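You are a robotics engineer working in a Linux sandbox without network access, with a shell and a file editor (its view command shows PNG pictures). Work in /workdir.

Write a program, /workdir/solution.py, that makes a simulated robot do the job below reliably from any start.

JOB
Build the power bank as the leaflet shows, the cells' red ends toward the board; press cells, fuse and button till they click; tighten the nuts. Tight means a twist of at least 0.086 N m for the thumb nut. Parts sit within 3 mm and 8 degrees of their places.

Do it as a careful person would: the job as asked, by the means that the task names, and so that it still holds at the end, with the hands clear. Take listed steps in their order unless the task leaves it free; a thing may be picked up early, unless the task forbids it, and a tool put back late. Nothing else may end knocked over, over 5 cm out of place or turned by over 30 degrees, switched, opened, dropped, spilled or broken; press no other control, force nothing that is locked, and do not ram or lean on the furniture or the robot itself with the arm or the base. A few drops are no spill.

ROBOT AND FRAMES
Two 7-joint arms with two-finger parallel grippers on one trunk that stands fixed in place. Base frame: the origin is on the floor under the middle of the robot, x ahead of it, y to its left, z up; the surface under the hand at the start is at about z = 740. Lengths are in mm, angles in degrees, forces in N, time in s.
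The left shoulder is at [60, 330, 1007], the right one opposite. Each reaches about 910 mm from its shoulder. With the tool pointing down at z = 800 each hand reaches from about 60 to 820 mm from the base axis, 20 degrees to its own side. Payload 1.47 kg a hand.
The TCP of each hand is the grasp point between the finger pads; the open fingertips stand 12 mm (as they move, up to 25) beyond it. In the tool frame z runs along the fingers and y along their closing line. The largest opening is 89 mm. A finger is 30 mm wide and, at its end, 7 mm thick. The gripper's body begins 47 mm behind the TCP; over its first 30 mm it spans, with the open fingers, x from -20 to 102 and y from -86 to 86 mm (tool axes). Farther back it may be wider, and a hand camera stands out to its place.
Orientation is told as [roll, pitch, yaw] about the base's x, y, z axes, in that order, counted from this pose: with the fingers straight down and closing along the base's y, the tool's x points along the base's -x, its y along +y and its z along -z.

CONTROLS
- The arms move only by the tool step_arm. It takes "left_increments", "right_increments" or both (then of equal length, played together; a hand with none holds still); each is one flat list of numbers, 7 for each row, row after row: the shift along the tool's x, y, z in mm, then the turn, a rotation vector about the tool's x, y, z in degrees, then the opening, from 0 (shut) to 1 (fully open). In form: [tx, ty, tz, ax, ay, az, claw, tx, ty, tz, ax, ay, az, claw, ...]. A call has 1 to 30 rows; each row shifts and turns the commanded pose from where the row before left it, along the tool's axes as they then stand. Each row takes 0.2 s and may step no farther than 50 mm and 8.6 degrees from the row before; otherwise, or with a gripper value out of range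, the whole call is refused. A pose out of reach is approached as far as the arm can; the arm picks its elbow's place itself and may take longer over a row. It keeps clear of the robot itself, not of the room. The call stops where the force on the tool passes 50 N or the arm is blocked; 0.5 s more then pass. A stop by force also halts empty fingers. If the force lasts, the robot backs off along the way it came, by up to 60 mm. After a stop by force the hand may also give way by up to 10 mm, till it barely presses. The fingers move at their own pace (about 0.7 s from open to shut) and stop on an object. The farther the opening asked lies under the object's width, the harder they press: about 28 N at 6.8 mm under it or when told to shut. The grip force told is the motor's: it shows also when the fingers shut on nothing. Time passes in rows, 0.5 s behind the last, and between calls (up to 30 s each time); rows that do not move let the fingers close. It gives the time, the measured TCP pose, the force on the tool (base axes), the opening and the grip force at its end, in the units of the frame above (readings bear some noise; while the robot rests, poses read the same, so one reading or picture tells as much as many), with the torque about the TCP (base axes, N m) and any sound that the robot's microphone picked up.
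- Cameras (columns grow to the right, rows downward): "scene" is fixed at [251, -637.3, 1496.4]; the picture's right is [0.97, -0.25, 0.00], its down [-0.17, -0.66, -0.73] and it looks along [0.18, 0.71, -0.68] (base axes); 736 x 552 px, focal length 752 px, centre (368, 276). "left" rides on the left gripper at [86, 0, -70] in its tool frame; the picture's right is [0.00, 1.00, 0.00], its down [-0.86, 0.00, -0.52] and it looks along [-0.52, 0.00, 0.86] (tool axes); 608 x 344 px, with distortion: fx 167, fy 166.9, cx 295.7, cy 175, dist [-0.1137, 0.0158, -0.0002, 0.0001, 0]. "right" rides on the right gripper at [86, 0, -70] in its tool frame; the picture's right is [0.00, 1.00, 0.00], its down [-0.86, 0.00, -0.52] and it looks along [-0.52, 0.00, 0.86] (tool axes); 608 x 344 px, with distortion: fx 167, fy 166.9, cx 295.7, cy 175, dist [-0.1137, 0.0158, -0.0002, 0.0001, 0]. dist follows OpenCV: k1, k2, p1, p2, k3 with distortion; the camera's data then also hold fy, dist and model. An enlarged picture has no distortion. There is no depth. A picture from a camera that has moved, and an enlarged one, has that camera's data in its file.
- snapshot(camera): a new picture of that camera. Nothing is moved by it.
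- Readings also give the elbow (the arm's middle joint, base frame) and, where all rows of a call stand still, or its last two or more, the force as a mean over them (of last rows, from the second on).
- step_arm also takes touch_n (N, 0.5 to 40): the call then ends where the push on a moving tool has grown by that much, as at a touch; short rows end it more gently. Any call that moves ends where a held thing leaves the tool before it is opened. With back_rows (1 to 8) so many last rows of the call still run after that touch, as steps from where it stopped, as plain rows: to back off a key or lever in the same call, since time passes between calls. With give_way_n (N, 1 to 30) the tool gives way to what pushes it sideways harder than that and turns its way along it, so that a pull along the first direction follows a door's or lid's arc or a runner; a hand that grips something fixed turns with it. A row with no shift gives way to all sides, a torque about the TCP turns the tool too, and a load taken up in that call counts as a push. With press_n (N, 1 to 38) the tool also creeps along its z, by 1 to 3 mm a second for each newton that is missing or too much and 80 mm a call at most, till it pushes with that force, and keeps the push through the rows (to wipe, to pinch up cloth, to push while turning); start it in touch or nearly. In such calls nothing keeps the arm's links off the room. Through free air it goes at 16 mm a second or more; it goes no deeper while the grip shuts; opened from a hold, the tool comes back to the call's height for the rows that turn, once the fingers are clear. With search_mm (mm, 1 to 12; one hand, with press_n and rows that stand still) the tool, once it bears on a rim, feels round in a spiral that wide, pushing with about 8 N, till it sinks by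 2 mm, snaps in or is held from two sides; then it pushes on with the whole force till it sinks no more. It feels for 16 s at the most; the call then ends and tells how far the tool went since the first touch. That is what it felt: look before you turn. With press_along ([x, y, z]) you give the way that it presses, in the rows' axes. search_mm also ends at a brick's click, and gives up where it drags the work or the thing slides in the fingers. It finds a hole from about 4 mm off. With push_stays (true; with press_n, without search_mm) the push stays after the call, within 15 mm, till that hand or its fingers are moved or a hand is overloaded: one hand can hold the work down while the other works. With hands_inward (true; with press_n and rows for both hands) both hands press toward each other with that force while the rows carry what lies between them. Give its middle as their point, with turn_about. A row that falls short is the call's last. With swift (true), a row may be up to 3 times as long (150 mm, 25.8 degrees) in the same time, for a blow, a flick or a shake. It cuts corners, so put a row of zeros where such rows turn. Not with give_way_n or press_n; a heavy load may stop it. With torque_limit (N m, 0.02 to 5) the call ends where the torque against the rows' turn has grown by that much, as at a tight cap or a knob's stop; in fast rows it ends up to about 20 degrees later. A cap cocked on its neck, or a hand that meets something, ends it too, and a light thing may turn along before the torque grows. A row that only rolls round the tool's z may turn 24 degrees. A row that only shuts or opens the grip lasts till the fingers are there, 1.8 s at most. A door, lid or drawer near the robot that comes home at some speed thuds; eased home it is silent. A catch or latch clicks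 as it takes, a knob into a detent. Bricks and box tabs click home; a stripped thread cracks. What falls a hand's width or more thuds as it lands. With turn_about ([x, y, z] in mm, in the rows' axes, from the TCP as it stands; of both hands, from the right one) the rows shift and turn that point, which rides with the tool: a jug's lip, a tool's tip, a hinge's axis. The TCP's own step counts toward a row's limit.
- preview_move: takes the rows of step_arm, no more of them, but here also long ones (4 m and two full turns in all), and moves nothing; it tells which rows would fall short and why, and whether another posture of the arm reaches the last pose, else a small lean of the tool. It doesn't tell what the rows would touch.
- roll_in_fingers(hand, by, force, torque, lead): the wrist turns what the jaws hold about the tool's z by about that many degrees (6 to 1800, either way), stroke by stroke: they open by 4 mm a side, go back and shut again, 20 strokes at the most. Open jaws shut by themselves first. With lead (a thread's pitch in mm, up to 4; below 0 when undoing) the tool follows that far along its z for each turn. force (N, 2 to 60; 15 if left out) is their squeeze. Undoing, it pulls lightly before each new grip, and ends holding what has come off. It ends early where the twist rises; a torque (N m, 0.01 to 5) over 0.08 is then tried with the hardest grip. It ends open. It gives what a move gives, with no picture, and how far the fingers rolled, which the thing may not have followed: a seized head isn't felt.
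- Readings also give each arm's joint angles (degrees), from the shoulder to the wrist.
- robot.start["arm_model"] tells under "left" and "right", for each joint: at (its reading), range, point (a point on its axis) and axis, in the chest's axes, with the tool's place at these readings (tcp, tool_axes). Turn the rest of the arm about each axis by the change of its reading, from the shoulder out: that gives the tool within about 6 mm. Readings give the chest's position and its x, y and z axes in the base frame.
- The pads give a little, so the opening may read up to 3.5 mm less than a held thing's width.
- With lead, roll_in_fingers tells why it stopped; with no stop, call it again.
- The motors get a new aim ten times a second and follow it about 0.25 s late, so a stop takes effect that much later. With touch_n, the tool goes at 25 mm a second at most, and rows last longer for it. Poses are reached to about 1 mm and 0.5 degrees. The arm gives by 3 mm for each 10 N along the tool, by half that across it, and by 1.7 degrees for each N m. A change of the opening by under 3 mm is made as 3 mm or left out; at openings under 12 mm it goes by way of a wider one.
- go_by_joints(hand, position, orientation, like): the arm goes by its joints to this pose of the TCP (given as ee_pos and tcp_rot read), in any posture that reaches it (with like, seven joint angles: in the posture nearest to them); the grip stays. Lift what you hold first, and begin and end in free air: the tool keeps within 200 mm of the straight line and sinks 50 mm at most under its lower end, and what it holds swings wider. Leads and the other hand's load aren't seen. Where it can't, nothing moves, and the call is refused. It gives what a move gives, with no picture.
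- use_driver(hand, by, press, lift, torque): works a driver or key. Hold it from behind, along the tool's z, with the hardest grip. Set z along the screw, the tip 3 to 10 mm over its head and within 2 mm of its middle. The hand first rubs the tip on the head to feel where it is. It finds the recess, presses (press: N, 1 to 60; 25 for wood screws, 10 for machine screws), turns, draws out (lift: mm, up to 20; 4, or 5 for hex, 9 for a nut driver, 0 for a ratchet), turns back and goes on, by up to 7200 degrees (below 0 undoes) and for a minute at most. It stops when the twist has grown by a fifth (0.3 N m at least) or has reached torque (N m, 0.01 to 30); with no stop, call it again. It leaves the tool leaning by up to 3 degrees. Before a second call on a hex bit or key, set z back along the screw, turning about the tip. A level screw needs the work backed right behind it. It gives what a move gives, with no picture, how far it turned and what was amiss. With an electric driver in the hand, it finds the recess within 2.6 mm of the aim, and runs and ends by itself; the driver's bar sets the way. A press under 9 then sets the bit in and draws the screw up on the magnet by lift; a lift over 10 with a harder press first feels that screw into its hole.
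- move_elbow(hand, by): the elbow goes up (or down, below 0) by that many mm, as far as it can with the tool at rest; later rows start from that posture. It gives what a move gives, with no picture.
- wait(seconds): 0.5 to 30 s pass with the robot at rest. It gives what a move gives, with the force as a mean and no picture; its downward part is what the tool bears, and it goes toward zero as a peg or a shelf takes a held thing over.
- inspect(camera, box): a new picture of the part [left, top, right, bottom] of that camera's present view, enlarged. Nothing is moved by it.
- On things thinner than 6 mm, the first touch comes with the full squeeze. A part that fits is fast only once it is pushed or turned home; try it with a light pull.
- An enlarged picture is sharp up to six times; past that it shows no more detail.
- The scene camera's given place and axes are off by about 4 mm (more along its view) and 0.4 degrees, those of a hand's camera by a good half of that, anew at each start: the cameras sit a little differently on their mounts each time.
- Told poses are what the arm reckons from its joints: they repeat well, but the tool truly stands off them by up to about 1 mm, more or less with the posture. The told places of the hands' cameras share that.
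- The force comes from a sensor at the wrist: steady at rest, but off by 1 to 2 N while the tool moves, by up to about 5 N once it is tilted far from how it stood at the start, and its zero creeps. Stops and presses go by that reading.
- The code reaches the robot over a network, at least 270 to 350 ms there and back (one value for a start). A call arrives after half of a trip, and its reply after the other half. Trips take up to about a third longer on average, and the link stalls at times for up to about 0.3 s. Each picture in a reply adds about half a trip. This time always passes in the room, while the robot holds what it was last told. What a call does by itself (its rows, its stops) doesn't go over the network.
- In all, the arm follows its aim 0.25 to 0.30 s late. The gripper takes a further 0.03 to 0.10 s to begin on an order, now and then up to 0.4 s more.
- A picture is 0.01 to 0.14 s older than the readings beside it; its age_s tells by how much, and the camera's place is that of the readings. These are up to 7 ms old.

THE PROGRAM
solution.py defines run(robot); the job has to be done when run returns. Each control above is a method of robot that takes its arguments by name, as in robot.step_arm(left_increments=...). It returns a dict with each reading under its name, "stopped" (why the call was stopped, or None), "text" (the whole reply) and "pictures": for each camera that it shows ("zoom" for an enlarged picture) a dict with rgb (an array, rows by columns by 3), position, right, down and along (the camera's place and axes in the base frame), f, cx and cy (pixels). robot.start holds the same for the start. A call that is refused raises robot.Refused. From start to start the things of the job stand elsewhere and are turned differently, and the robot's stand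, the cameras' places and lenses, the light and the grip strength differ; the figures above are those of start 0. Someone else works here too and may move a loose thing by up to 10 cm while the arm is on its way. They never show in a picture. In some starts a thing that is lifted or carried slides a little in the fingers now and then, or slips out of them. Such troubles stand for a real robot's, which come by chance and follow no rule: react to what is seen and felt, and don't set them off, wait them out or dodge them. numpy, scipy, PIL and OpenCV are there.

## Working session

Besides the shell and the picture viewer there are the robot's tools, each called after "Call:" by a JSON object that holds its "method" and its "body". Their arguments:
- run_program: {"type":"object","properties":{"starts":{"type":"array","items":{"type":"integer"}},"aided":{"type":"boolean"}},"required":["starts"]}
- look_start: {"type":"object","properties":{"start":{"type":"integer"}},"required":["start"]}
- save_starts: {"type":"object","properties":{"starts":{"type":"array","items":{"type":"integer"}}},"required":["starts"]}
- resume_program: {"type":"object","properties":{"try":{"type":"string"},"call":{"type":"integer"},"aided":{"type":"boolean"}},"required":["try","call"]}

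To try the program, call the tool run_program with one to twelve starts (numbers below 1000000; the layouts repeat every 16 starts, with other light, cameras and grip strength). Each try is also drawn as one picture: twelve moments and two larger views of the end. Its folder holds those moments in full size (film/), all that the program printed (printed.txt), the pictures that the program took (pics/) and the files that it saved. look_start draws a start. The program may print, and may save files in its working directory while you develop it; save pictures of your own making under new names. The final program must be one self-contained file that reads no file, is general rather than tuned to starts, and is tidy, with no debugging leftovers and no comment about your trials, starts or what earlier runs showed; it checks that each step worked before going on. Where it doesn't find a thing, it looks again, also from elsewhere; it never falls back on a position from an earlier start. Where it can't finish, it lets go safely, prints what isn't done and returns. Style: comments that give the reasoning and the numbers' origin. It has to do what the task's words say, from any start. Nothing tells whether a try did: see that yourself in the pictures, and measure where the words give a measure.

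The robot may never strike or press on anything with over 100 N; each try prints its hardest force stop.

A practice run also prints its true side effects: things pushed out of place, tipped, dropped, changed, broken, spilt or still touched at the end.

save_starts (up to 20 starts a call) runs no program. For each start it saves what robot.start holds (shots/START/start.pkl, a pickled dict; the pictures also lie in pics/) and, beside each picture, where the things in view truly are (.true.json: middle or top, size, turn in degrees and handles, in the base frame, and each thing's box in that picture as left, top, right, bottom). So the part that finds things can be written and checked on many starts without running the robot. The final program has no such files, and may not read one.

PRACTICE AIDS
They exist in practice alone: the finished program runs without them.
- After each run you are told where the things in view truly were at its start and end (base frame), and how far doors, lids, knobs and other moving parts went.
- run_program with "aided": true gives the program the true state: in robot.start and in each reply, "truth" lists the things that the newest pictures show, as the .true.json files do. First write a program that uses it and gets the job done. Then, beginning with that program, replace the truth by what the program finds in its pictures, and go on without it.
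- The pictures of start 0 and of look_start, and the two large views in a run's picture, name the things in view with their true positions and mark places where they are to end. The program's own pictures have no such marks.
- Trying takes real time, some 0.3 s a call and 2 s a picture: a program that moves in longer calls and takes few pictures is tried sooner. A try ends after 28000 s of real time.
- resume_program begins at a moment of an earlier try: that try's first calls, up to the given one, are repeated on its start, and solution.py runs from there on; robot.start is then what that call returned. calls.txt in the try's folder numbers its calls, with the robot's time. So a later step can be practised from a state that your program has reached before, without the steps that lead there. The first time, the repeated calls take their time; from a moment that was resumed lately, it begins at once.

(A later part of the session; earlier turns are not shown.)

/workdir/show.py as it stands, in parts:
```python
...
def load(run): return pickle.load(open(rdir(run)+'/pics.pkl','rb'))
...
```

```bash
cd /workdir && cat sol/03_vision.py dev.py show.py
```

```text
# ---------------------------------------------------------------- pictures

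def sample(image, uv):
    """The image's values at these pixel positions (columns, rows); zero outside of it."""
    flat = np.ascontiguousarray(uv, np.float32).reshape(-1, 2)
    count = len(flat)
    grid = np.vstack([flat, np.zeros((-count % 1024 or 1024, 2), np.float32)]).reshape(-1, 1024, 2)
    values = cv2.remap(image, grid, None, cv2.INTER_LINEAR)
    return values.reshape(-1, *image.shape[2:])[:count].reshape(*uv.shape[:-1], *image.shape[2:])


def ramp(value, start, end):
    return np.clip((value - start) / (end - start), 0, 1)


def log_colours(rgb):
    """ln(red / green), ln(blue / green) and ln(green): shadow changes only the last."""
    logs = np.log(cv2.GaussianBlur(rgb.astype(np.float32), (0, 0), 0.8) + 3)
    return logs[..., 0] - logs[..., 1], logs[..., 2] - logs[..., 1], logs[..., 1]


def table_colour(pictures):
    """The commonest greenish colour; all others are counted from it, which undoes a camera's cast."""
    colours = np.vstack([np.dstack(log_colours(p["rgb"])).reshape(-1, 3) for p in pictures])
    greenish = colours[(colours[:, 0] < -0.03) & (colours[:, 1] < -0.03)]
    if len(greenish) < 0.02 * len(colours):
        raise Stuck("the table is not in view")
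    middle = np.median(greenish, 0)
    return np.median(colours[np.hypot(*(colours - middle)[:, :2].T) < 0.06], 0)


class View:
    """An enlarged picture with its camera's corrected place, and the tool's pose beside it."""

    def __init__(self, picture, eye, tool, opening):
        self.rgb = picture["rgb"].astype(np.float32)
        self.f, self.centre = picture["f"], np.array([picture["cx"], picture["cy"]]) - 0.5
        u, _, vt = np.linalg.svd(np.array([picture[k] for k in ("right", "down", "along")], float).T)
        self.told = pose(picture["position"], u @ vt)
        self.eye, self.tool, self.opening = eye, tool, opening
        self.size = np.array(self.rgb.shape[1::-1])
        self.hiders = [(fingers(opening), tool)]
        self._tints = {}

    @property
    def camera(self):
        return self.told @ self.eye.correction

    def project(self, points):
        q = carry(inverse(self.camera), points)
        return self.centre + self.f * q[..., :2] / np.maximum(q[..., 2:], 1)

    def inside(self, uv, margin=1):
        return ((uv >= margin) & (uv <= self.size - 1 - margin)).all(-1)

    def ray(self, uv):
        return self.camera[:3, :3] @ np.append((np.asarray(uv) - self.centre) / self.f, 1)

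    def pixels_per_mm(self, point):
        return self.f / carry(inverse(self.camera), point)[2]

    def slide(self, point, z):
        """The point at height z that lies on the same line of sight."""
        origin = self.camera[:3, 3]
        return origin + (point - origin) * (z - origin[2]) / (point[2] - origin[2])

    def hidden(self, points):
        mask = np.zeros(len(points), bool)
        for model, T in self.hiders:
            back = inverse(T)
            mask |= model.hides(carry(back, points), carry(back, self.camera[:3, 3]))
        return mask

    def tint(self, name):
        """How surely each pixel shows this material, from 0 to 1."""
        if not self._tints:
            u, v, light = (a - b for a, b in zip(log_colours(self.rgb), self.eye.table_colour))
            # Glare moves each colour along a line toward grey, so the classes are wedges that
            # open away from grey, which lies at (0.14, 0.10) counted from the table's green.
            table = ramp(np.hypot(u, v), 0.105, 0.07)
            grey = ramp(np.hypot(u - 0.14, v - 0.11), 0.115, 0.08)
            self._tints = {
                "table": table,
                "wood": ramp(np.hypot(u - 0.33, (v + 0.2) * 0.8), 0.17, 0.12),
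                "grey": grey,
                "black": grey * ramp(light, -0.15, -0.45),
                "green": ramp(u, -0.08, -0.14) * ramp(v, 0.03, -0.02),
                "blue": ramp(v, 0.33, 0.40) * ramp(u, 0.0, -0.15),
                "clear": ramp(v, 0.14, 0.19) * ramp(v, 0.42, 0.35) * ramp(u, 0.06, 0.0),
                "red": ramp(u, 0.4, 0.6) * ramp(v + 0.25 * (u - 0.6), -0.1, -0.02),
                "orange": ramp(u, 0.45, 0.53) * ramp(v + 0.9 * (u - 0.58), -0.06, -0.14),
                "brass": ramp(u, 0.56, 0.48) * ramp(v + 0.6 * u, -0.08, -0.17) * ramp(u, -0.05, 0.05),
            }
            self._tints = {k: m.astype(np.float32) for k, m in self._tints.items()}
        return self._tints[name]


class Plan:
    """Views laid flat on a level plane: rows run along x, columns along y."""

    def __init__(self, views, low, high, z, step):
        self.low, self.step, self.z, self.views = np.array(low[:2], float), step, z, views
        xs, ys = (np.arange(a, b, step) for a, b in zip(low[:2], high[:2]))
        points = np.stack(np.broadcast_arrays(xs[:, None], ys[None, :], z), -1)
        self.pixels = [v.project(points) for v in views]
        self.seen = [v.inside(uv) & ~self.covered(v, uv) for v, uv in zip(views, self.pixels)]
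        # Each place is taken from the view that looks at it most nearly from above.
        distances = [np.where(seen, np.linalg.norm(points[..., :2] - v.camera[:2, 3], axis=-1), np.inf)
                     for v, seen in zip(views, self.seen)]
        self.source, self.known = np.argmin(distances, 0), np.any(self.seen, 0)
        self._layers = {}

    @staticmethod
    def covered(view, uv):
        mask = np.zeros(view.rgb.shape[:2], np.uint8)
        for model, T in view.hiders:
            for solid in model.solids:
                corners = view.project(carry(T, np.vstack([solid.corners(solid.bottom), solid.corners(solid.top)])))
                cv2.fillConvexPoly(mask, cv2.convexHull(np.clip(corners, -5000, 5000).astype(np.int32)), 1)
        return sample(mask, uv) > 0

    def each(self, name):
        return np.array([sample(v.tint(name), uv) * seen for v, uv, seen in zip(self.views, self.pixels, self.seen)])

    def layer(self, name):
        if name not in self._layers:
            self._layers[name] = np.take_along_axis(self.each(name), self.source[None], 0)[0]
        return self._layers[name]

    def place(self, row, column):
        return np.array([*(self.low + self.step * np.array([row, column])), self.z])

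    def read(self, image, points):
        return sample(image, ((points[..., :2] - self.low) / self.step)[..., ::-1])

    def stencil(self, patch, yaw, reach):
        """Weights that average over a Patch turned by yaw."""
        offsets = np.arange(-reach, reach + 1) * self.step
        x, y = np.meshgrid(offsets, offsets, indexing="ij")
        c, s = np.cos(np.radians(yaw)), np.sin(np.radians(yaw))
        along, across = c * x + s * y - patch.shift, c * y - s * x
        outside = np.maximum(np.abs(along) - patch.length / 2, np.abs(across) - patch.width / 2)
        if patch.round:
            outside = np.hypot(along, across) - patch.length / 2
        weights = ramp(outside, self.step / 2, -self.step / 2)
        if patch.border:
            weights = ramp(outside, patch.border + 3, patch.border + 2) * ramp(outside, patch.border - 1, patch.border)
        return (weights / weights.sum()).astype(np.float32)

    def match(self, pattern, least, apart):
        """Places where the pattern (a list of Patches) scores at least so much: (score, point, yaw), best first."""
        size = max(np.hypot(p.length / 2 + abs(p.shift), p.width / 2) + p.border + 4 for p in pattern)
        turns = 360 if any(p.shift for p in pattern) else 180
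        yaws = [0] if all(p.round for p in pattern) else np.arange(0, turns, 15 if size < 20 else 6 if size < 60 else 3)
        best, best_yaw = np.zeros(self.source.shape, np.float32), np.zeros(self.source.shape)
        for yaw in yaws:
            score = sum(p.weight * cv2.filter2D(self.layer(p.tint), -1, self.stencil(p, yaw, int(size / self.step)),
                                                borderType=cv2.BORDER_CONSTANT) for p in pattern)
            best_yaw[score > best] = yaw
            best = np.maximum(best, score)
        found = []
        while best.max() >= least and len(found) < 12:
            row, column = np.unravel_index(best.argmax(), best.shape)
            found.append((float(best[row, column]), self.place(row, column), best_yaw[row, column]))
            cv2.circle(best, (int(column), int(row)), int(apart / self.step), 0, -1)
        return found


@dataclass
class Patch:
    """A rectangle or disc of one material in a pattern; with a border, the band that far outside of it."""
    tint: str
    weight: float
    length: float
    width: float
    shift: float = 0.0
    border: float = 0.0
    round: bool = False


def blot(tint, length, width, round=False):
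    """A pattern that is of this material within and of any other around."""
    return [Patch(tint, 1, length, width, round=round), Patch(tint, -1, length, width, border=3, round=round)]


# ---------------------------------------------------------------- fitting models to pictures

class Outline:
    """The edge points of a model that one view shows, with the edges' normals in the picture."""

    def __init__(self, model, T, view):
        eye = carry(inverse(T), view.camera[:3, 3])
        sight = unit(eye - model.points)
        facing_a, facing_b = (model.face_a * sight).sum(1), (model.face_b * sight).sum(1)
        rim = (facing_a > 0) != (facing_b > 0)
        # An edge behind a face that is seen edge-on all but merges with the edge in front of it.
        crease = (facing_a > 0.12) & (facing_b > 0.12) & ~model.smooth & (model.radii == 0)
        sideways = np.cross(model.tangents, sight)
        world = carry(T, model.points)
        index = np.flatnonzero((rim | crease) & (np.linalg.norm(sideways, axis=1) > 0.3)
                               & view.inside(view.project(world), 4))
        self.index = index = index[~model.hides(model.points[index], eye) & ~view.hidden(world[index])]
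        corner, sideways = (model.face_a + model.face_b)[index], unit(sideways[index])
        outward = sideways * np.where((sideways * corner).sum(1, keepdims=True) < 0, -1, 1)
        # A rounded edge shows its outline where the line of sight grazes it.
        self.view, self.points = view, model.points[index] + model.radii[index, None] * (outward - corner)
        self.uv = view.project(carry(T, self.points))
        self.along = unit(view.project(carry(T, self.points + 0.1 * model.tangents[index])) - self.uv)
        normal, away = self.along[:, ::-1] * [1, -1], view.project(carry(T, self.points + 0.1 * outward)) - self.uv
        self.normal = normal * np.where((normal * away).sum(1, keepdims=True) < 0, -1, 1)
        self.tints = np.where(rim[index], model.tints[index], -1)
        self.scale = view.pixels_per_mm(world[index].mean(0) if len(index) else T[:3, 3])

    def scores(self, poses, width):
        """How much contrast, and how much of the model's own colour, the edges have at each pose."""
        few = np.random.default_rng(0).permutation(len(self.points))[:300]
        normal, tints = self.normal[few], self.tints[few]
        uv = self.view.project(self.points[few] @ poses[:, :3, :3].transpose(0, 2, 1) + poses[:, None, :3, 3])
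        reach = max(1.0, width * self.scale)
        inner, outer = uv - reach * normal, uv + reach * normal
        soft = cv2.GaussianBlur(self.view.rgb, (0, 0), reach / 2)
        a, b = sample(soft, inner), sample(soft, outer)
        contrast = np.linalg.norm(a - b, axis=-1) / (np.linalg.norm(a + b, axis=-1) / 2 + 25)
        total = (contrast / (contrast + 0.12) * self.view.inside(uv, reach + 1)).sum(1)
        for tint in set(tints) - {-1}:
            layer, own = cv2.GaussianBlur(self.view.tint(TINTS[tint]), (0, 0), reach / 2), tints == tint
            total += (sample(layer, inner[:, own]) - sample(layer, outer[:, own])).sum(1)
        return total / len(few)

    def gaps(self, window):
        """For each point, how far along its normal the picture's edge lies (pixels), and how clear that edge is."""
        reach = max(1.5, window * self.scale)
        steps = np.arange(-np.ceil(reach) - 2, np.ceil(reach) + 2.1, 0.5)
        line = self.uv[:, None] + steps[:, None] * self.normal[:, None]
        profile = sum(sample(self.view.rgb, line + side * self.along[:, None]) for side in (-1.5, -0.5, 0.5, 1.5)) / 4
        slope = np.linalg.norm(profile[:, 4:] - profile[:, :-4], axis=-1)
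        slope /= np.linalg.norm(profile, axis=-1).mean(1, keepdims=True) + 25
        steps, left, middle, right = steps[3:-3], slope[:, :-2], slope[:, 1:-1], slope[:, 2:]
        clear = middle ** 2 / (middle ** 2 + 0.05 ** 2) * ((middle >= left) & (middle > right))
        rows, best = np.arange(len(slope)), (clear * np.exp(-0.5 * (steps / reach) ** 2)).argmax(1)
        left, middle, right = left[rows, best], middle[rows, best], right[rows, best]
        between = np.clip(0.25 * (left - right) / np.minimum(left - 2 * middle + right, -1e-9), -0.25, 0.25)
        return steps[best] + between, clear[rows, best]

    def weighed_gaps(self, window):
        """Gaps with weights that leave out far ones (Tukey's), per square pixel."""
        gap, clear = self.gaps(window)
        fade = np.maximum(0, 1 - (gap / max(1.2, window * self.scale)) ** 2) ** 2
        # An edge is found to about 0.3 pixels, but neighbouring points err alike: hence a whole pixel.
        return gap, clear * fade

    def across(self, T):
        return (self.view.project(carry(T, self.points)) * self.normal).sum(1)


@dataclass
class Fit:
    pose: np.ndarray
    match: float        # the share of the visible edges that lie on edges of the picture, in the worst view
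    spread: np.ndarray  # the uncertainty that is left in each of the six coordinates


def search(model, guesses, views, width):
    """The best of these poses, which must all show about the same edges as the first; and its score."""
    guesses = np.array(guesses)
    outlines = [o for o in (Outline(model, guesses[0], v) for v in views) if len(o.points) >= 8]
    if not outlines:
        return guesses[0], 0.0
    scores = np.mean([o.scores(guesses, width) for o in outlines], 0)
    return guesses[scores.argmax()], scores.max()


def around(T, reach, steps, axes=np.eye(3)):
    """Poses on a grid round T, T itself first: reach and steps are given for each of the six coordinates."""
    ranges = [np.arange(-int(r / s), int(r / s) + 1) * s if r else [0.0] for r, s in zip(reach, steps)]
    grid = np.stack(np.meshgrid(*ranges), -1).reshape(-1, 6)
    grid = grid[np.argsort(np.abs(grid).sum(1))]
    poses = np.tile(T, (len(grid), 1, 1))
    poses[:, :3, 3] += grid[:, :3] @ axes.T
    poses[:, :3, :3] = Rotation.from_rotvec(grid[:, 3:] @ axes.T, degrees=True).as_matrix() @ T[:3, :3]
    return poses


def refine(model, start, views, doubt, expected=None, axes=np.eye(3), windows=(1.2, 1.0, 0.7, 0.5, 0.4, 0.4)):
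    """Gauss-Newton fit of the edges, held to the expected pose within doubt (three shifts, three turns)."""
    T, expected = start, start if expected is None else expected
    prior = np.diag(1 / np.square(np.array(doubt, float)))
    for window in windows:
        off = np.concatenate([axes.T @ (T[:3, 3] - expected[:3, 3]),
                              axes.T @ rotation_vector(T[:3, :3] @ expected[:3, :3].T)])
        normal, target, matches = prior.copy(), -prior @ off, []
        for view in views:
            outline = Outline(model, T, view)
            if len(outline.points) < 8:
                continue
            gap, weight = outline.weighed_gaps(window)
            base = outline.across(T)
            slopes = np.column_stack([(outline.across(nudged(T, 0.01 * e, axes)) - base) / 0.01 for e in np.eye(6)])
            normal += slopes.T @ (slopes * weight[:, None])
            target += slopes.T @ (gap * weight)
            matches.append(weight.mean())
        T = nudged(T, np.linalg.solve(normal, target), axes)
    return Fit(T, min(matches, default=0.0), np.sqrt(np.diag(np.linalg.inv(normal))))


def calibrate(eye, views, case):
    """Correct a camera's place on its mount from views of the case at several yaws; gives the case's pose."""
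    # The task tells how far a mount is off. The case lies level, and its height was felt.
    prior = np.diag(1 / np.square([3, 3, 3, 0.4, 0.4, 0.4, 5, 5, 0.05, 0.05, 0.05, 3]))
    start, off = case, np.zeros(12)

    def set_to(values):
        eye.correction = pose(values[:3], turn(*values[3:6]))
        return nudged(start, values[6:])

    # Each view is first fitted alone, since the views disagree by twice the camera's error.
    alone = [find_case(case, view, 7).pose for view in views]
    marks = [Outline(CASE, T, view) for T, view in zip(alone, views)]
    for window in (None, None, 0.8, 0.5, 0.4, 0.4):
        normal, target = prior.copy(), -prior @ off
        for view, mark in zip(views, marks):
            T = set_to(off)
            outline = Outline(CASE, T, view) if window else mark
            base = outline.across(T)
            gap, weight = outline.weighed_gaps(window) if window else ((mark.uv * mark.normal).sum(1) - base, 1.0)
            slopes = np.column_stack([(outline.across(set_to(off + 0.01 * e)) - base) / 0.01 for e in np.eye(12)])
            weight = weight * np.full(len(gap), 0.05)  # the told poses, not the edges, set the accuracy here
            normal += slopes.T @ (slopes * weight[:, None])
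            target += slopes.T @ (gap * weight)
        off += np.linalg.solve(normal, target)
    return set_to(off)


def find_case(expected, view, reach=2.5):
    """The case's pose in this view, within reach of where it is expected."""
    axes, T = expected[:3, :3], expected
    if reach > 3:
        T, _ = search(CASE, around(T, (reach, reach, 3, 0, 0, 2), (1.5, 1.5, 3, 1, 1, 1), axes), [view], 1.2)
    T, _ = search(CASE, around(T, (2.5, 2.5, 1, 0, 0, 0.5), (0.6, 0.6, 1, 1, 1, 0.5), axes), [view], 0.6)
    return refine(CASE, T, [view], (3, 3, 1, 0.03, 0.03, 2), expected, axes, (1.0, 0.7, 0.5, 0.4))


import numpy as np,pickle,json,glob,cv2,types,sys,time
from show import load,mont,rdir
src=''.join(open(f).read() for f in sorted(glob.glob('/workdir/sol/0*.py')))
S=types.ModuleType('S'); sys.modules['S']=S; exec(compile(src,'sol','exec'),S.__dict__)
from S import *
np.set_printoptions(precision=2,suppress=True,linewidth=170)
def rpy(r,p,y): return Rotation.from_euler('xyz',[r,p,y],degrees=True).as_matrix()@DOWN
class FakeEye:
    def __init__(s,pics): s.correction=np.eye(4); s.table_colour=table_colour(pics)
def old_views(run):
    P=load(run); E={h:FakeEye([p for p in P if p['cam']==h][:30 if not str(run).startswith('10') else 2]) for h in {p['cam'] for p in P} if h!='scene'}
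    V=[]
    for p in P:
        h=p['cam']
        if h=='scene': V.append(None); continue
        st=p['state']; v=View(p,E[h],pose(st[h+'_ee_pos'],rpy(*st[h+'_tcp_rot'])),st[h+'_gripper_width']); v.tag=p['tag']; v.hand=h; V.append(v)
    return V
def overlay(view,items,crop=None,k=1,gam=.65):
    im=(255*(view.rgb/255.)**gam).astype(np.uint8)
    if k!=1: im=cv2.resize(im,None,fx=k,fy=k,interpolation=cv2.INTER_CUBIC)
    for m,T in items:
        o=Outline(m,T,view)
        if not len(o.points): continue
        g,w=o.weighed_gaps(0.4)
        for uv,ww in zip(o.uv,w):
            u,v=np.round((uv+.5)*k-.5).astype(int); c=(0,255,0) if ww>.4 else (255,0,255)
            if k==1: im[v,u]=c
            else: cv2.circle(im,(u,v),1,c,-1)
    if crop is not None:
        u,v=np.round(view.project(crop[0])*k).astype(int); r=crop[1]; im=np.pad(im,((r,r),(r,r),(0,0))); u=np.clip(u,0,im.shape[1]-2*r); v=np.clip(v,0,im.shape[0]-2*r); im=im[v:v+2*r,u:u+2*r]
    return im
def show6(T): return np.concatenate([T[:3,3],rotation_vector(T[:3,:3])])
import sys,pickle,glob
from PIL import Image,ImageDraw
def rdir(run):
    a=str(run).split(':'); return glob.glob(f'runs/{int(a[0]):03d}_start'+(a[1] if len(a)>1 else '*'))[0]
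def load(run): return pickle.load(open(rdir(run)+'/pics.pkl','rb'))
def mont(ims,out,cols=2,scale=1.0,tags=None):
    ims=[Image.fromarray(i) for i in ims]
    if scale!=1: ims=[i.resize((int(i.width*scale),int(i.height*scale)),Image.LANCZOS) for i in ims]
    w=max(i.width for i in ims);h=max(i.height for i in ims)
    rows=(len(ims)+cols-1)//cols
    W=Image.new('RGB',(w*cols,h*rows)); D=ImageDraw.Draw(W)
    for k,i in enumerate(ims):
        W.paste(i,((k%cols)*w,(k//cols)*h))
        if tags: D.text(((k%cols)*w+3,(k//cols)*h+3),str(tags[k]),fill=(255,255,0))
    W.save(out)
if __name__=='__main__':
    P=load(sys.argv[1]); idx=eval('list('+sys.argv[2]+')')
    mont([(255*(P[i]["rgb"]/255.)**0.65).astype("uint8") for i in idx],'pics/m.png',int(sys.argv[3]),float(sys.argv[4]) if len(sys.argv)>4 else 1,[f"{i} {P[i]['tag']}" for i in idx])
```

```bash
cd /workdir && cat exp/base.py exp/e6.py exp/e7.py exp/e8.py exp/e9.py; ls runs; ls runs/010_start1 runs/010_start1/pics | head -60
```

```text
import numpy as np, pickle, time
from scipy.spatial.transform import Rotation as Rot
R0=np.diag([-1.,1,-1])
def rpy(r,p,y): return Rot.from_euler('xyz',[r,p,y],degrees=True).as_matrix()@R0
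CAMP=np.array([86.,0,-70]); 
def cam_axes():
    a=np.radians(31.2); return np.array([[0,1,0],[-np.cos(a),0,-np.sin(a)],[-np.sin(a),0,np.cos(a)]])
class B:
    def __init__(s,robot):
        s.r=robot; s.last=robot.start; s.claw={h:min(1,robot.start[h+'_gripper_width']/88.7) for h in('left','right')}; s.pics=[]; s.cmd={h:s.pose(h) for h in('left','right')}; s.log=open('log.txt','w')
    def say(s,*a): print(*a,file=s.log,flush=True)
    def pose(s,h): return np.array(s.last[h+'_ee_pos'],float), rpy(*s.last[h+'_tcp_rot'])
    def upd(s,r,h=None,tag=''):
        s.last={**s.last,**r}
        if h:
            extra=[l for l in r['text'].split('\n') if not l.startswith(('left_','right_','time','chest','left j','right j'))]
            s.say(f"t{r['time']}",tag,r[h+'_ee_pos'],r[h+'_tcp_rot'],'F',r[h+'_force'],'w',r[h+'_gripper_width'],r[h+'_grip_force'],' | '.join(e.replace('the force on the tool changed by as much as was asked; the commanded pose now lies on the row\'s line, as far along as the tool got','TOUCH') for e in extra if not e.startswith('stops so'))[:500])
        return r
    def rows(s,h,p,R,step=40,turn=8,hold=0):
        p0,Ra=s.cmd[h]
        rv=Rot.from_matrix(Ra.T@R).as_rotvec(degrees=True)
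        n=max(1,int(np.ceil(max(np.linalg.norm(p-p0)/step,np.linalg.norm(rv)/turn))))
        out=[];Rc=Ra
        for i in range(n):
            out+=list(Rc.T@(p-p0)/n)+list(rv/n)+[s.claw[h]]
            Rc=Rc@Rot.from_rotvec(rv/n,degrees=True).as_matrix()
        out+=([0]*6+[s.claw[h]])*hold
        return [float(v) for v in out]
    def go(s,h,p,R=None,w=None,step=45,turn=8.4,hold=0,tag='go',**kw):
        if R is None: R=s.cmd[h][1]
        if w is not None: s.claw[h]=min(1,w/88.7)
        p=np.array(p,float); p0=s.cmd[h][0]
        rows=s.rows(h,p,R,step,turn,hold)
        while rows:
            r=s.upd(s.r.step_arm(**{h+'_increments':rows[:210]},**kw),h,tag); rows=rows[210:]
            if r['stopped']: break
        m=s.pose(h)
        if r['stopped'] and 'touch_n' in kw:
            d=(p-p0)/np.linalg.norm(p-p0); s.cmd[h]=(p0+d*(d@(m[0]-p0)),R)
        elif r['stopped'] or 'press_n' in kw or np.linalg.norm(m[0]-p)>2.5: s.cmd[h]=m
        else: s.cmd[h]=(p,R)
        return r
    def z(s,h,z,**kw): return s.go(h,[*s.cmd[h][0][:2],z],**kw)
    def grip(s,h,w,**kw): return s.go(h,s.cmd[h][0],w=w,tag='grip',**kw)
    def zoom(s,cam,box,tag=''):
        r=s.r.inspect(camera=cam,box=[float(b) for b in box]); p=dict(r['pictures']['zoom']); p['tag']=tag; p['cam']=cam
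        p['state']={k:v for k,v in s.last.items() if k not in('pictures','text','truth','arm_model')}
        s.pics.append(p); s.save(); return p
    def save(s): pickle.dump(s.pics,open('pics.pkl','wb'))
def box_for(b,h,P,half):
    p,R=b.pose(h); q=cam_axes()@(R.T@(np.array(P,float)-p)-CAMP)
    x,y=q[0]/q[2],q[1]/q[2]; r2=x*x+y*y; k=1-0.1137*r2+0.0158*r2*r2
    u,v=295.7+167*x*k,175+166.9*y*k; hv=max(half*167/q[2],20); hu=hv*608/344
    return [max(0,u-hu),max(0,v-hv),min(608,u+hu),min(344,v+hv)]
def look(b,h,P,half,tag=''): return b.zoom(h,box_for(b,h,P,half),tag)
def look_tip(b,h,half=35,tag='',dz=10):
    p,R=b.pose(h); return look(b,h,p+R[:,2]*(25+dz),half,tag)
def yaw_of(R): return np.degrees(np.arctan2(-R[1,0],-R[0,0]))
def travel(b,h,x,y,z,yaw,w=None):
    "vertical tool; turn the way that joint 7 allows"
    sg=1 if h=='right' else -1; sh=np.array([60,-330*sg]); p,R=b.cmd[h]
    hd=lambda q:np.degrees(np.arctan2(q[1]-sh[1],q[0]-sh[0]))
    j=b.last[h+'_joint angles'][6]; d=(yaw-yaw_of(R)+180)%360-180
    d=min((d-360,d,d+360),key=lambda d:abs(j+sg*(hd([x,y])-hd(p)-d)))
    if w is not None: b.claw[h]=min(1,w/88.7)
    n=int(np.ceil(abs(d)/23.9)); turn=[0,0,0,0,0,-d/max(n,1),b.claw[h]]*n
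    R2=Rot.from_euler('z',d,degrees=True).as_matrix()@R
    if abs(j-sg*d)<170:
        b.cmd[h]=(p,R2); rows=turn+b.rows(h,np.array([x,y,z],float),rpy(0,0,yaw),45)
    else: rows=b.rows(h,np.array([x,y,z],float),R,45)+turn
    b.upd(b.r.step_arm(**{h+'_increments':[float(v) for v in rows]}),h,'travel'); b.cmd[h]=(np.array([x,y,z],float),rpy(0,0,yaw)); b.say('   joints',b.last[h+'_joint angles'],b.last[h+'_elbow'])
def frame(x,z):
    x=np.array(x,float);z=np.array(z,float);x/=np.linalg.norm(x);z/=np.linalg.norm(z); return np.stack([x,np.cross(z,x),z],1)
def handover(b,A,Bh,top_in_A,depth,xoff,w):
    sg=1 if A=='right' else -1
    RA=frame([0,-sg,-1],[0,sg,-1]); RB=frame([0,sg,-1],[0,-sg,-1]); H=np.array([450,0,900.])
    b.go(A,H-RA@top_in_A,RA,hold=2); b.say('   joints',b.last[A+'_joint angles'],b.last[A+'_elbow'])
    pB=H-RB@np.array([xoff,0,25-depth])
    b.go(Bh,pB-RB[:,2]*50,RB,w=w+12); b.go(Bh,pB-RB[:,2]*15,hold=2); b.say('   joints',b.last[Bh+'_joint angles'],b.last[Bh+'_elbow'])
    look(b,Bh,H,25,'B sees')
    b.go(Bh,pB,step=3,touch_n=3)
    b.grip(Bh,0)
    b.grip(A,w+12); b.go(A,b.cmd[A][0]-RA[:,2]*60)
def run(robot):
    b=B(robot); h='right'; CX,CY=408.07,56.0
    b.z(h,860)
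    for cx,cy in ((-11.1,-10.95),(-11.1,58.8)):
        travel(b,h,CX+cx,CY+cy,830,-90,w=0); b.z(h,800,hold=2); b.z(h,790,step=3,touch_n=3)
        for f in (15,22,30): b.go(h,b.cmd[h][0],hold=2,press_n=f,tag=f'press{f}')
        b.z(h,840)
    travel(b,h,450,-100,860,-90)
    b.go('left',[350,300,950],rpy(0,0,90))
    a=np.radians(-41); ex=np.array([np.cos(a),np.sin(a)]); ey=np.array([-ex[1],ex[0]])
    top=np.array([492.6,-107])-0.4*ex-9*ey; g=top+21*ey
    travel(b,h,*g,830,49+180,w=27); b.z(h,780,hold=1); b.z(h,765.7,step=3,touch_n=3); b.grip(h,0); b.z(h,860)
    travel(b,h,450,-100,900,90)
    travel(b,'left',450,200,950,-90)
    handover(b,'right','left',np.array([-21,0,23.2]),5,-9,19)
    b.go('right',[400,-300,950],rpy(0,0,90))
    b.go('left',[400,50,900],rpy(0,0,-90)); travel(b,'left',CX+8,CY-75.5,850,0);b.z('left',818,hold=2); look_tip(b,'left',30,'hover',15)

    h='left'; b.go(h,[CX+8,CY-75.5,810],hold=1)
    b.z(h,740+31+25,step=2,touch_n=3); look_tip(b,h,25,'fuse down',5)
    for f in (6,10,15,22): b.go(h,b.cmd[h][0],hold=2,press_n=f,tag=f'press{f}')
    look_tip(b,h,25,'fuse pressed',5)
    b.grip(h,26); b.z(h,860); look(b,h,[CX,CY-74,770],30,'fuse'); travel(b,h,400,300,950,-90)
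    h='right'; ey=np.array([-0.743,-0.669]); c=np.array([344.5,64])+0.8*ey
    travel(b,h,*(c+9*ey),850,222,w=22); b.z(h,785); b.z(h,768,step=3,touch_n=3); b.grip(h,0); b.z(h,830)
    travel(b,h,340,-30,830,90); b.z(h,780); b.z(h,766,step=3,touch_n=2); b.grip(h,22); b.z(h,800)
    # cap centre is 9 toward the camera (-y); its top is at +y
    b.go(h,[340,-30-9+8.2-23.5,800],hold=1); look_tip(b,h,35,'cap hover'); b.z(h,766.5,step=4,touch_n=3); b.grip(h,0); b.z(h,860)
    travel(b,h,450,-100,900,90); travel(b,'left',450,200,950,-90)
    handover(b,'right','left',np.array([-23.5,0,20]),7,0,13)
    b.go('right',[400,-300,950],rpy(0,0,90))
    h='left'; b.go(h,[400,50,900],rpy(0,0,-90)); travel(b,h,CX,CY-74.5,850,0);b.z(h,818,hold=2); look_tip(b,h,30,'hover',15)
    b.z(h,740+38+25,step=2,touch_n=3); look_tip(b,h,25,'cap down',5)
    for f in (6,10,15,22): b.go(h,b.cmd[h][0],hold=2,press_n=f,tag=f'press{f}')
    b.grip(h,22); b.z(h,860); look(b,h,[CX,CY-74,770],30,'cap'); travel(b,h,400,300,950,-90)
    h='right'
    travel(b,h,522.5,55,850,-90,w=72); b.z(h,790,hold=1); look_tip(b,h,60,'cover'); b.z(h,753+21,step=4,touch_n=3); b.grip(h,0); b.z(h,850)
    travel(b,h,CX-0.5,CY-0.5,850,-90); b.z(h,815,hold=1); look(b,h,[CX,CY+104,790],35,'near end'); look(b,h,[CX,CY-104,790],35,'far end')
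    b.z(h,776+21,step=2,touch_n=4); b.grip(h,70); b.z(h,850); look(b,h,[CX,CY,780],100,'cover on')
    for (x,y),(sx,sy) in (((319.5,-108),(-19.6,-103.8)),):
        travel(b,h,x,y,850,-120,w=28); b.z(h,785); b.z(h,743+25,step=4,touch_n=3); b.grip(h,0); b.z(h,850)
        travel(b,h,CX+sx-.5,CY+sy-.5,850,-120); b.z(h,822,hold=2); look_tip(b,h,30,'nut hover',10)
        b.z(h,785+25,step=2,touch_n=3); look_tip(b,h,25,'nut down',5)
        for k in range(4):
            r=b.upd(robot.roll_in_fingers(hand=h,by=1800,lead=0.7,torque=0.12),h,'roll'); b.say({k:v for k,v in r.items() if not k.startswith(('left','right','text','chest'))}); look_tip(b,h,25,'rolled',5)
            if 'twist' in r['text'] or 'tight' in r['text']: break
        b.cmd[h]=b.pose(h); b.z(h,860)
import json
def both(b,T):
    rows={h:b.rows(h,np.array(p,float),R,45,8.4) for h,(p,R) in T.items()}
    n=max(len(r) for r in rows.values())+7
    for h in rows: rows[h]+=([0.]*6+[b.claw[h]])*((n-len(rows[h]))//7); b.cmd[h]=(np.array(T[h][0],float),T[h][1])
    b.upd(b.r.step_arm(**{h+'_increments':r for h,r in rows.items()}),'left','both'); b.say(b.last['right_ee_pos'],b.last['left_joint angles'],b.last['right_joint angles'])
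def run(robot):
    b=B(robot); truth={(t['name'],tuple(t['centre'])):t for t in robot.start['truth']}
    json.dump(list(truth.values()),open('truth.json','w'))
    cov=[t for t in truth.values() if t['name']=='clear cover'][0]['centre']; CX,CY=cov[0]-115.5,cov[1]
    for x in (400,630):
        both(b,{'left':([x,170,1030],rpy(0,0,0)),'right':([x,-170,1030],rpy(0,0,0))})
        for h in ('left','right'): b.zoom(h,[161,18,431,171],'survey')
    park={'left':[330,420,1000],'right':[330,-420,1000]}
    travel(b,'left',*park['left'],120)
    for h,yaws in (('right',(-20,-110,-200,-280)),('left',(20,110,200,280))):
        for yaw,z in zip(yaws,(830,900,830,900)):
            d=np.array([np.cos(np.radians(yaw)),np.sin(np.radians(yaw))])*(0 if z<850 else -20)
            travel(b,h,CX+d[0],CY+d[1],z+10,yaw); b.z(h,z,hold=1); look(b,h,[CX,CY,760],60,'cal')
        b.zoom(h,[200,170,392,280],'fingers')
        for t in truth.values():
            x,y,z=t['centre']
            if t['name'] in('contact plate','clear cover') or (y>CY+40)!=(h=='left'): continue
            b.z(h,860); travel(b,h,x,y,850,(-90 if h=='right' else 90) if x>CX+130 else (-120 if h=='right' else 120)); b.z(h,830); look(b,h,[x,y,z],45,t['name'])
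        b.z(h,900); travel(b,h,*park[h],-120 if h=='right' else 120)
def things(b):
    r=b.r.snapshot(camera='scene'); return r['truth']
def near(T,name,p):
    c=[t for t in T if t['name']==name]
    return min(c,key=lambda t:np.linalg.norm(np.array(t['centre'])-p)) if c else None
def run(robot):
    b=B(robot); truth=list({(t['name'],tuple(t['centre'])):t for t in robot.start['truth']}.values())
    cov=[t for t in truth if t['name']=='clear cover'][0]['centre']; CX,CY=cov[0]-115.5,cov[1]
    park={'left':[330,420,1000],'right':[330,-420,1000]}
    travel(b,'left',*park['left'],120); travel(b,'right',*park['right'],-120)
    cur=None
    todo=[t for t in truth if t['name']=='contact plate'][:2]+[t for t in truth if t['name']=='blue cell' and t['tilt']==0]+[t for t in truth if t['name']=='thumb nut']
    todo.sort(key=lambda t:t['centre'][1]>0)
    for t in todo:
        x,y,z=t['centre']; h='left' if y>0 else 'right'
        if x>CX+170: continue
        if cur and cur!=h: b.z(cur,900); travel(b,cur,*park[cur],-120 if cur=='right' else 120)
        cur=h; sg=1 if h=='right' else -1
        hd=np.degrees(np.arctan2(y+330*sg,x-60))
        yaw={'contact plate':0,'blue cell':t['yaw'],'thumb nut':0}[t['name']]
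        yaw=min((yaw,yaw+180),key=lambda a:abs((a-hd)%360-180))
        w,tip={'contact plate':(20,19),'blue cell':(30,7.5),'thumb nut':(26,4)}[t['name']]
        travel(b,h,x,y,830,yaw,w=w); b.z(h,795,hold=1)
        n=near(things(b),t['name'],t['centre'])
        if np.linalg.norm(np.array(n['centre'])-t['centre'])>2: b.say('@@ MOVED',t,n); print('moved',t['name'],t['centre'],n['centre']); b.z(h,840); continue
        r=b.z(h,740+tip+25,step=4,touch_n=3)
        if r['stopped']: b.say('@@ blocked'); b.z(h,840); continue
        b.grip(h,0); p0=b.pose(h)[0]; rel0=np.array(t['centre'])-p0
        b.z(h,830); look_tip(b,h,30,'lift '+t['name'])
        b.go(h,[CX,CY,830]); b.go(h,[x,y,830],hold=1); look_tip(b,h,30,'back '+t['name'])
        n=near(things(b),t['name'],b.pose(h)[0]+rel0); d=np.array(n['centre'])-b.pose(h)[0]-rel0
        b.say('@@',t['name'],d.round(1),t['yaw'],n['yaw'],n['tilt']); print(t['name'][:6],d.round(0),n['yaw']-t['yaw'],n['tilt'],b.last[h+'_gripper_width'])
        b.z(h,p0[2]+15); b.z(h,p0[2]+.5,step=4,touch_n=3); b.grip(h,w); b.z(h,840)
def run(robot):
    b=B(robot); rng=np.random.default_rng(0)
    b.say(robot.start['arm_model']['right'])
    for box in ([250,100,350,200],[280,60,330,220],[200,100,400,150],[280,150,310,170]):
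        p=b.zoom('right',box); b.say(box,p['rgb'].shape,p['f'],p['cx'],p['cy'],[k for k in p])
    travel(b,'left',330,420,1000,120)
    h='right'
    r=robot.preview_move(right_increments=b.rows(h,np.array([224,-236,765.]),rpy(0,0,0),2000,200)); b.say({k:v for k,v in r.items() if not k.startswith(('left_','right_','chest'))})
    r=robot.preview_move(right_increments=b.rows(h,np.array([424,-236,765.]),rpy(0,0,-90),2000,200)); b.say({k:v for k,v in r.items() if not k.startswith(('left_','right_','chest'))})
    def err(tag):
        p,R=b.pose(h); b.say('##',tag,(p-b.cmd[h][0]).round(2),Rot.from_matrix(R@b.cmd[h][1].T).as_rotvec(degrees=True).round(2))
    for k in range(6):
        x,y=rng.uniform(380,560),rng.uniform(-100,100)
        travel(b,h,x,y,880,rng.choice([-90,180,90])); err('travel')
        b.z(h,860); err('down20')
        b.go(h,b.cmd[h][0],hold=2); err('hold')
        b.z(h,857,step=3); err('down3')
        b.z(h,855,step=2,hold=1); err('down2 hold')
        b.go(h,b.cmd[h][0]+[.4,0,0]); err('x.4')
        b.go(h,b.cmd[h][0]+[0,.4,-1.2]); err('y.4 z1.2')
        b.z(h,848,step=1); err('down step1')
        b.z(h,842,step=1,touch_n=2); err('down touch step1')
        b.z(h,836,step=3,touch_n=2); err('down touch step3')
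        b.z(h,880)
002_start1
003_start0
004_start0
005_start0
006_start0
007_start0
008_start0
009_start0
010_start1
010_start12
010_start15
010_start6
011_start10
011_start11
011_start13
011_start14
011_start16
011_start2
011_start3
011_start4
011_start5
011_start7
011_start8
011_start9
012_start0
runs/010_start1:
calls.txt
film
film.png
log.txt
pics
pics.pkl
printed.txt
solution.py
truth.json

runs/010_start1/pics:
000_left.json
000_left.png
000_right.json
000_right.png
000_scene.json
000_scene.png
002_zoom.json
002_zoom.png
003_zoom.json
003_zoom.png
006_zoom.json
006_zoom.png
007_zoom.json
007_zoom.png
013_zoom.json
013_zoom.png
017_zoom.json
017_zoom.png
020_zoom.json
020_zoom.png
024_zoom.json
024_zoom.png
025_zoom.json
025_zoom.png
030_zoom.json
030_zoom.png
035_zoom.json
035_zoom.png
040_zoom.json
040_zoom.png
045_zoom.json
045_zoom.png
050_zoom.json
050_zoom.png
055_zoom.json
055_zoom.png
059_zoom.json
059_zoom.png
064_zoom.json
064_zoom.png
071_zoom.json
071_zoom.png
075_zoom.json
075_zoom.png
078_zoom.json
078_zoom.png
082_zoom.json
082_zoom.png
```

View /workdir/start0/pics/000_scene.png

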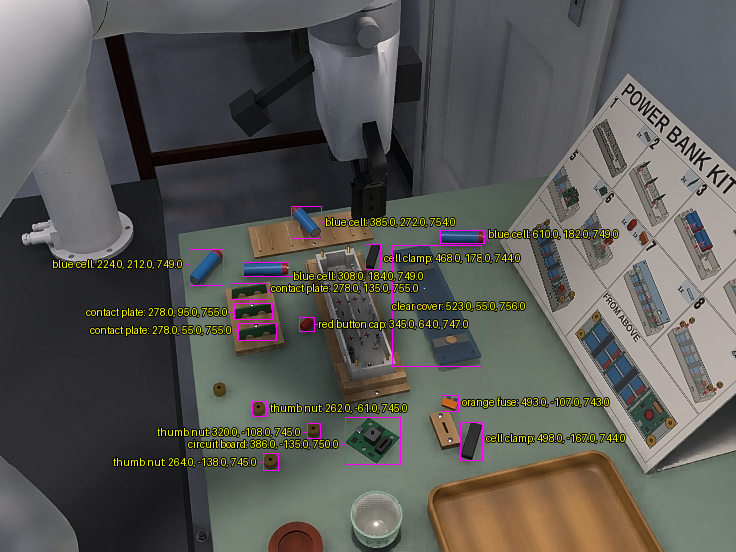

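```bash
cd /workdir && ls shots/0 shots/0/pics; python3 - <<'E'
import json,glob
for s in range(16):
    T={}
    for f in glob.glob(f'shots/{s}/pics/*.true.json'):
        d=json.load(open(f)); d=d if isinstance(d,list) else d.get('things',d)
        for t in d: T[(t['name'],tuple(t['centre']))]=t
    T=list(T.values())
    cov=[t for t in T if t['name']=='clear cover'][0]['centre']; cx,cy=cov[0]-115.5,cov[1]
    if s==0: print(T[0]); print({t['name'] for t in T})
    short={'blue cell':'C','cell clamp':'K','circuit board':'B','red button cap':'P','orange fuse':'F','thumb nut':'N'}
    print(s,(cx,cy),' '.join(f"{short[t['name']]}({t['centre'][0]-cx:.0f},{t['centre'][1]-cy:.0f},{t['centre'][2]-740:.0f}|{t.get('yaw',0):.0f},{t.get('tilt',0):.0f})" for t in sorted(T,key=lambda t:t['name']) if t['name'] in short))
E
```

```text
shots/0:
pics
start.pkl

shots/0/pics:
000_left.json
000_left.png
000_left.true.json
000_right.json
000_right.png
000_right.true.json
000_scene.json
000_scene.png
000_scene.true.json
{'name': 'contact plate', 'centre': [278.0, 135.0, 755.0], 'size': [3.0, 49.0, 24.0], 'yaw': -90.0, 'tilt': 0, 'foot_top_z': [743.0, 767.0], 'box': [231, 50, 242, 78]}
{'contact plate', 'clear cover', 'blue cell', 'cell clamp', 'circuit board', 'orange fuse', 'thumb nut', 'red button cap'}
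0 (407.5, 55.0) C(202,127,9|-16,0) C(-22,217,14|108,3) C(-184,157,9|52,0) C(-100,129,9|-11,0) K(60,123,4|154,0) K(90,-222,4|146,0) B(-22,-190,10|-142,0) F(86,-162,3|-41,90) P(-62,9,7|132,90) N(-88,-163,5|75,0) N(-144,-193,5|-120,0) N(-146,-116,5|-178,0)
1 (557.5, -95.0) C(136,186,9|99,0) C(-68,40,9|80,0) C(-28,148,11|-154,24) C(-174,205,9|-78,0) K(-90,-165,4|123,0) K(-202,-99,4|7,0) B(190,-163,10|26,0) F(72,3,3|87,90) P(-8,-210,6|-113,90) N(92,-130,5|90,0) N(62,-245,5|-78,0) N(-202,95,5|-25,0)
2 (507.5, 5.0) C(-90,139,9|33,0) C(-170,206,9|18,0) C(-198,90,9|-108,0) C(52,200,14|-90,6) K(30,-155,4|-114,0) K(-140,-196,4|167,0) B(-110,-123,10|-30,0) F(-182,-129,3|0,90) P(100,-234,6|-78,90) N(-182,-226,5|-25,0) N(8,-218,5|-137,0) N(-42,-248,5|91,0)
3 (407.5, -45.0) C(-166,129,9|176,0) C(-150,199,9|-110,162) C(138,176,9|-69,0) C(190,-52,9|39,0) K(-184,212,4|-142,0) K(184,-142,4|66,0) B(-72,-229,10|-107,0) F(-78,-13,3|-177,90) P(-78,-128,6|-107,90) N(74,-2,5|-143,0) N(-118,-152,5|12,0) N(-190,59,5|-157,0)
4 (407.5, -45.0) C(-156,138,9|178,0) C(-160,-191,9|27,0) C(6,200,14|-90,6) C(118,175,9|-51,0) K(16,-173,4|65,0) K(-146,-105,4|-5,0) B(204,-149,10|39,0) F(-20,-224,3|38,90) P(56,-32,6|-58,90) N(-92,-180,5|150,0) N(132,-124,5|121,0) N(208,-86,5|-92,0)
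5 (407.5, 55.0) C(164,175,9|-60,0) C(-42,200,14|-90,6) C(6,200,14|-90,6) C(-166,183,9|-84,0) K(180,15,4|172,0) K(214,-68,4|92,0) B(-74,-211,10|110,0) F(132,-229,3|12,90) P(-112,-84,6|-42,90) N(-90,-135,5|-86,0) N(64,-56,5|137,0) N(-70,66,5|88,0)
6 (557.5, 5.0) C(-190,132,9|86,0) C(-70,15,9|60,32) C(162,160,9|19,0) C(134,217,9|-156,0) K(-70,117,4|-116,0) K(-98,-71,4|-110,0) B(-70,-206,10|-157,0) F(178,-63,3|154,90) P(138,-147,6|16,90) N(106,-203,5|171,0) N(-2,-181,5|-76,0) N(62,115,5|19,0)
7 (557.5, 5.0) C(-164,140,9|-58,0) C(152,160,9|127,0) C(-76,98,9|-97,0) C(58,-53,9|101,0) K(-166,213,4|28,0) K(-58,-96,4|-163,0) B(-90,-222,10|-65,0) F(-146,-214,3|-6,90) P(-194,52,6|10,90) N(-28,-241,5|119,0) N(-160,-71,5|-114,0) N(-168,-137,5|-65,0)
8 (457.5, -45.0) C(-168,157,9|103,0) C(-146,-45,9|151,0) C(150,199,9|-173,0) C(180,153,9|174,0) K(182,-93,4|7,0) K(-182,-126,4|14,0) B(-94,-171,10|132,0) F(202,20,3|105,90) P(-106,-105,6|-21,90) N(12,-170,5|-114,0) N(-164,-196,5|-77,0) N(-70,67,5|96,0)
9 (457.5, 55.0) C(-118,-103,9|180,0) C(-144,198,9|-91,0) C(172,85,9|-82,0) C(158,177,9|-24,0) K(198,-40,4|-23,0) K(-78,-45,4|36,0) B(-146,-173,10|119,0) F(90,-145,3|-21,90) P(-58,-236,6|-40,90) N(-80,46,5|-30,0) N(-194,25,5|-120,0) N(-84,122,5|74,0)
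10 (507.5, 5.0) C(-178,-49,9|-34,0) C(190,-27,9|-101,0) C(-164,193,9|-119,0) C(88,235,12|-173,13) K(102,-185,4|91,0) K(-68,126,4|9,0) B(-24,-197,10|-79,0) F(198,-187,3|-66,90) P(42,-167,6|143,90) N(-202,68,5|-45,0) N(-150,-131,5|171,0) N(82,-151,5|36,0)
11 (457.5, 105.0) C(-44,171,14|-95,12) C(-146,157,9|50,11) C(124,225,9|175,0) C(152,180,9|1,0) K(-76,-110,4|17,0) K(-186,144,4|18,0) B(102,-169,10|97,0) F(-160,-52,3|81,90) P(-16,-183,6|-69,90) N(-102,-45,5|104,0) N(132,-236,5|155,0) N(76,29,5|172,0)
12 (407.5, 5.0) C(174,117,9|-85,0) C(-72,-177,9|-89,0) C(-104,140,12|-82,5) C(-166,219,9|-68,0) K(190,5,4|-127,0) K(-28,-210,4|156,0) B(-96,-89,10|-124,0) F(44,-231,3|-113,90) P(210,-49,6|179,90) N(-194,-42,5|122,0) N(-166,154,5|-151,0) N(-170,-174,5|164,0)
13 (557.5, -45.0) C(-184,167,9|66,0) C(-190,59,9|98,0) C(114,199,9|-117,0) C(198,49,9|-107,0) K(62,128,4|158,0) K(-70,4,4|-167,0) B(14,-196,10|-96,0) F(52,21,5|45,107) P(186,-43,6|-104,90) N(136,-251,5|168,0) N(74,-154,5|-155,0) N(-124,-77,5|43,0)
14 (457.5, 55.0) C(-10,143,9|180,0) C(-170,243,9|-179,0) C(100,167,9|-54,0) C(198,-36,9|102,0) K(202,-131,4|73,0) K(-124,-213,4|172,0) B(136,-225,10|49,0) F(-18,-213,3|-11,90) P(-200,-192,6|-103,90) N(-120,-56,5|-64,0) N(-106,-108,5|127,0) N(-174,-127,5|170,0)
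15 (407.5, 105.0) C(-180,20,9|-89,0) C(-172,172,9|53,0) C(52,178,14|-93,9) C(122,179,9|39,0) K(-2,-188,4|-111,0) K(-166,-224,4|-70,0) B(188,-61,10|21,0) F(-72,-238,3|-154,90) P(-54,-93,6|-26,90) N(-170,-83,5|31,0) N(-52,-11,5|-93,0) N(202,-168,5|-70,0)
```

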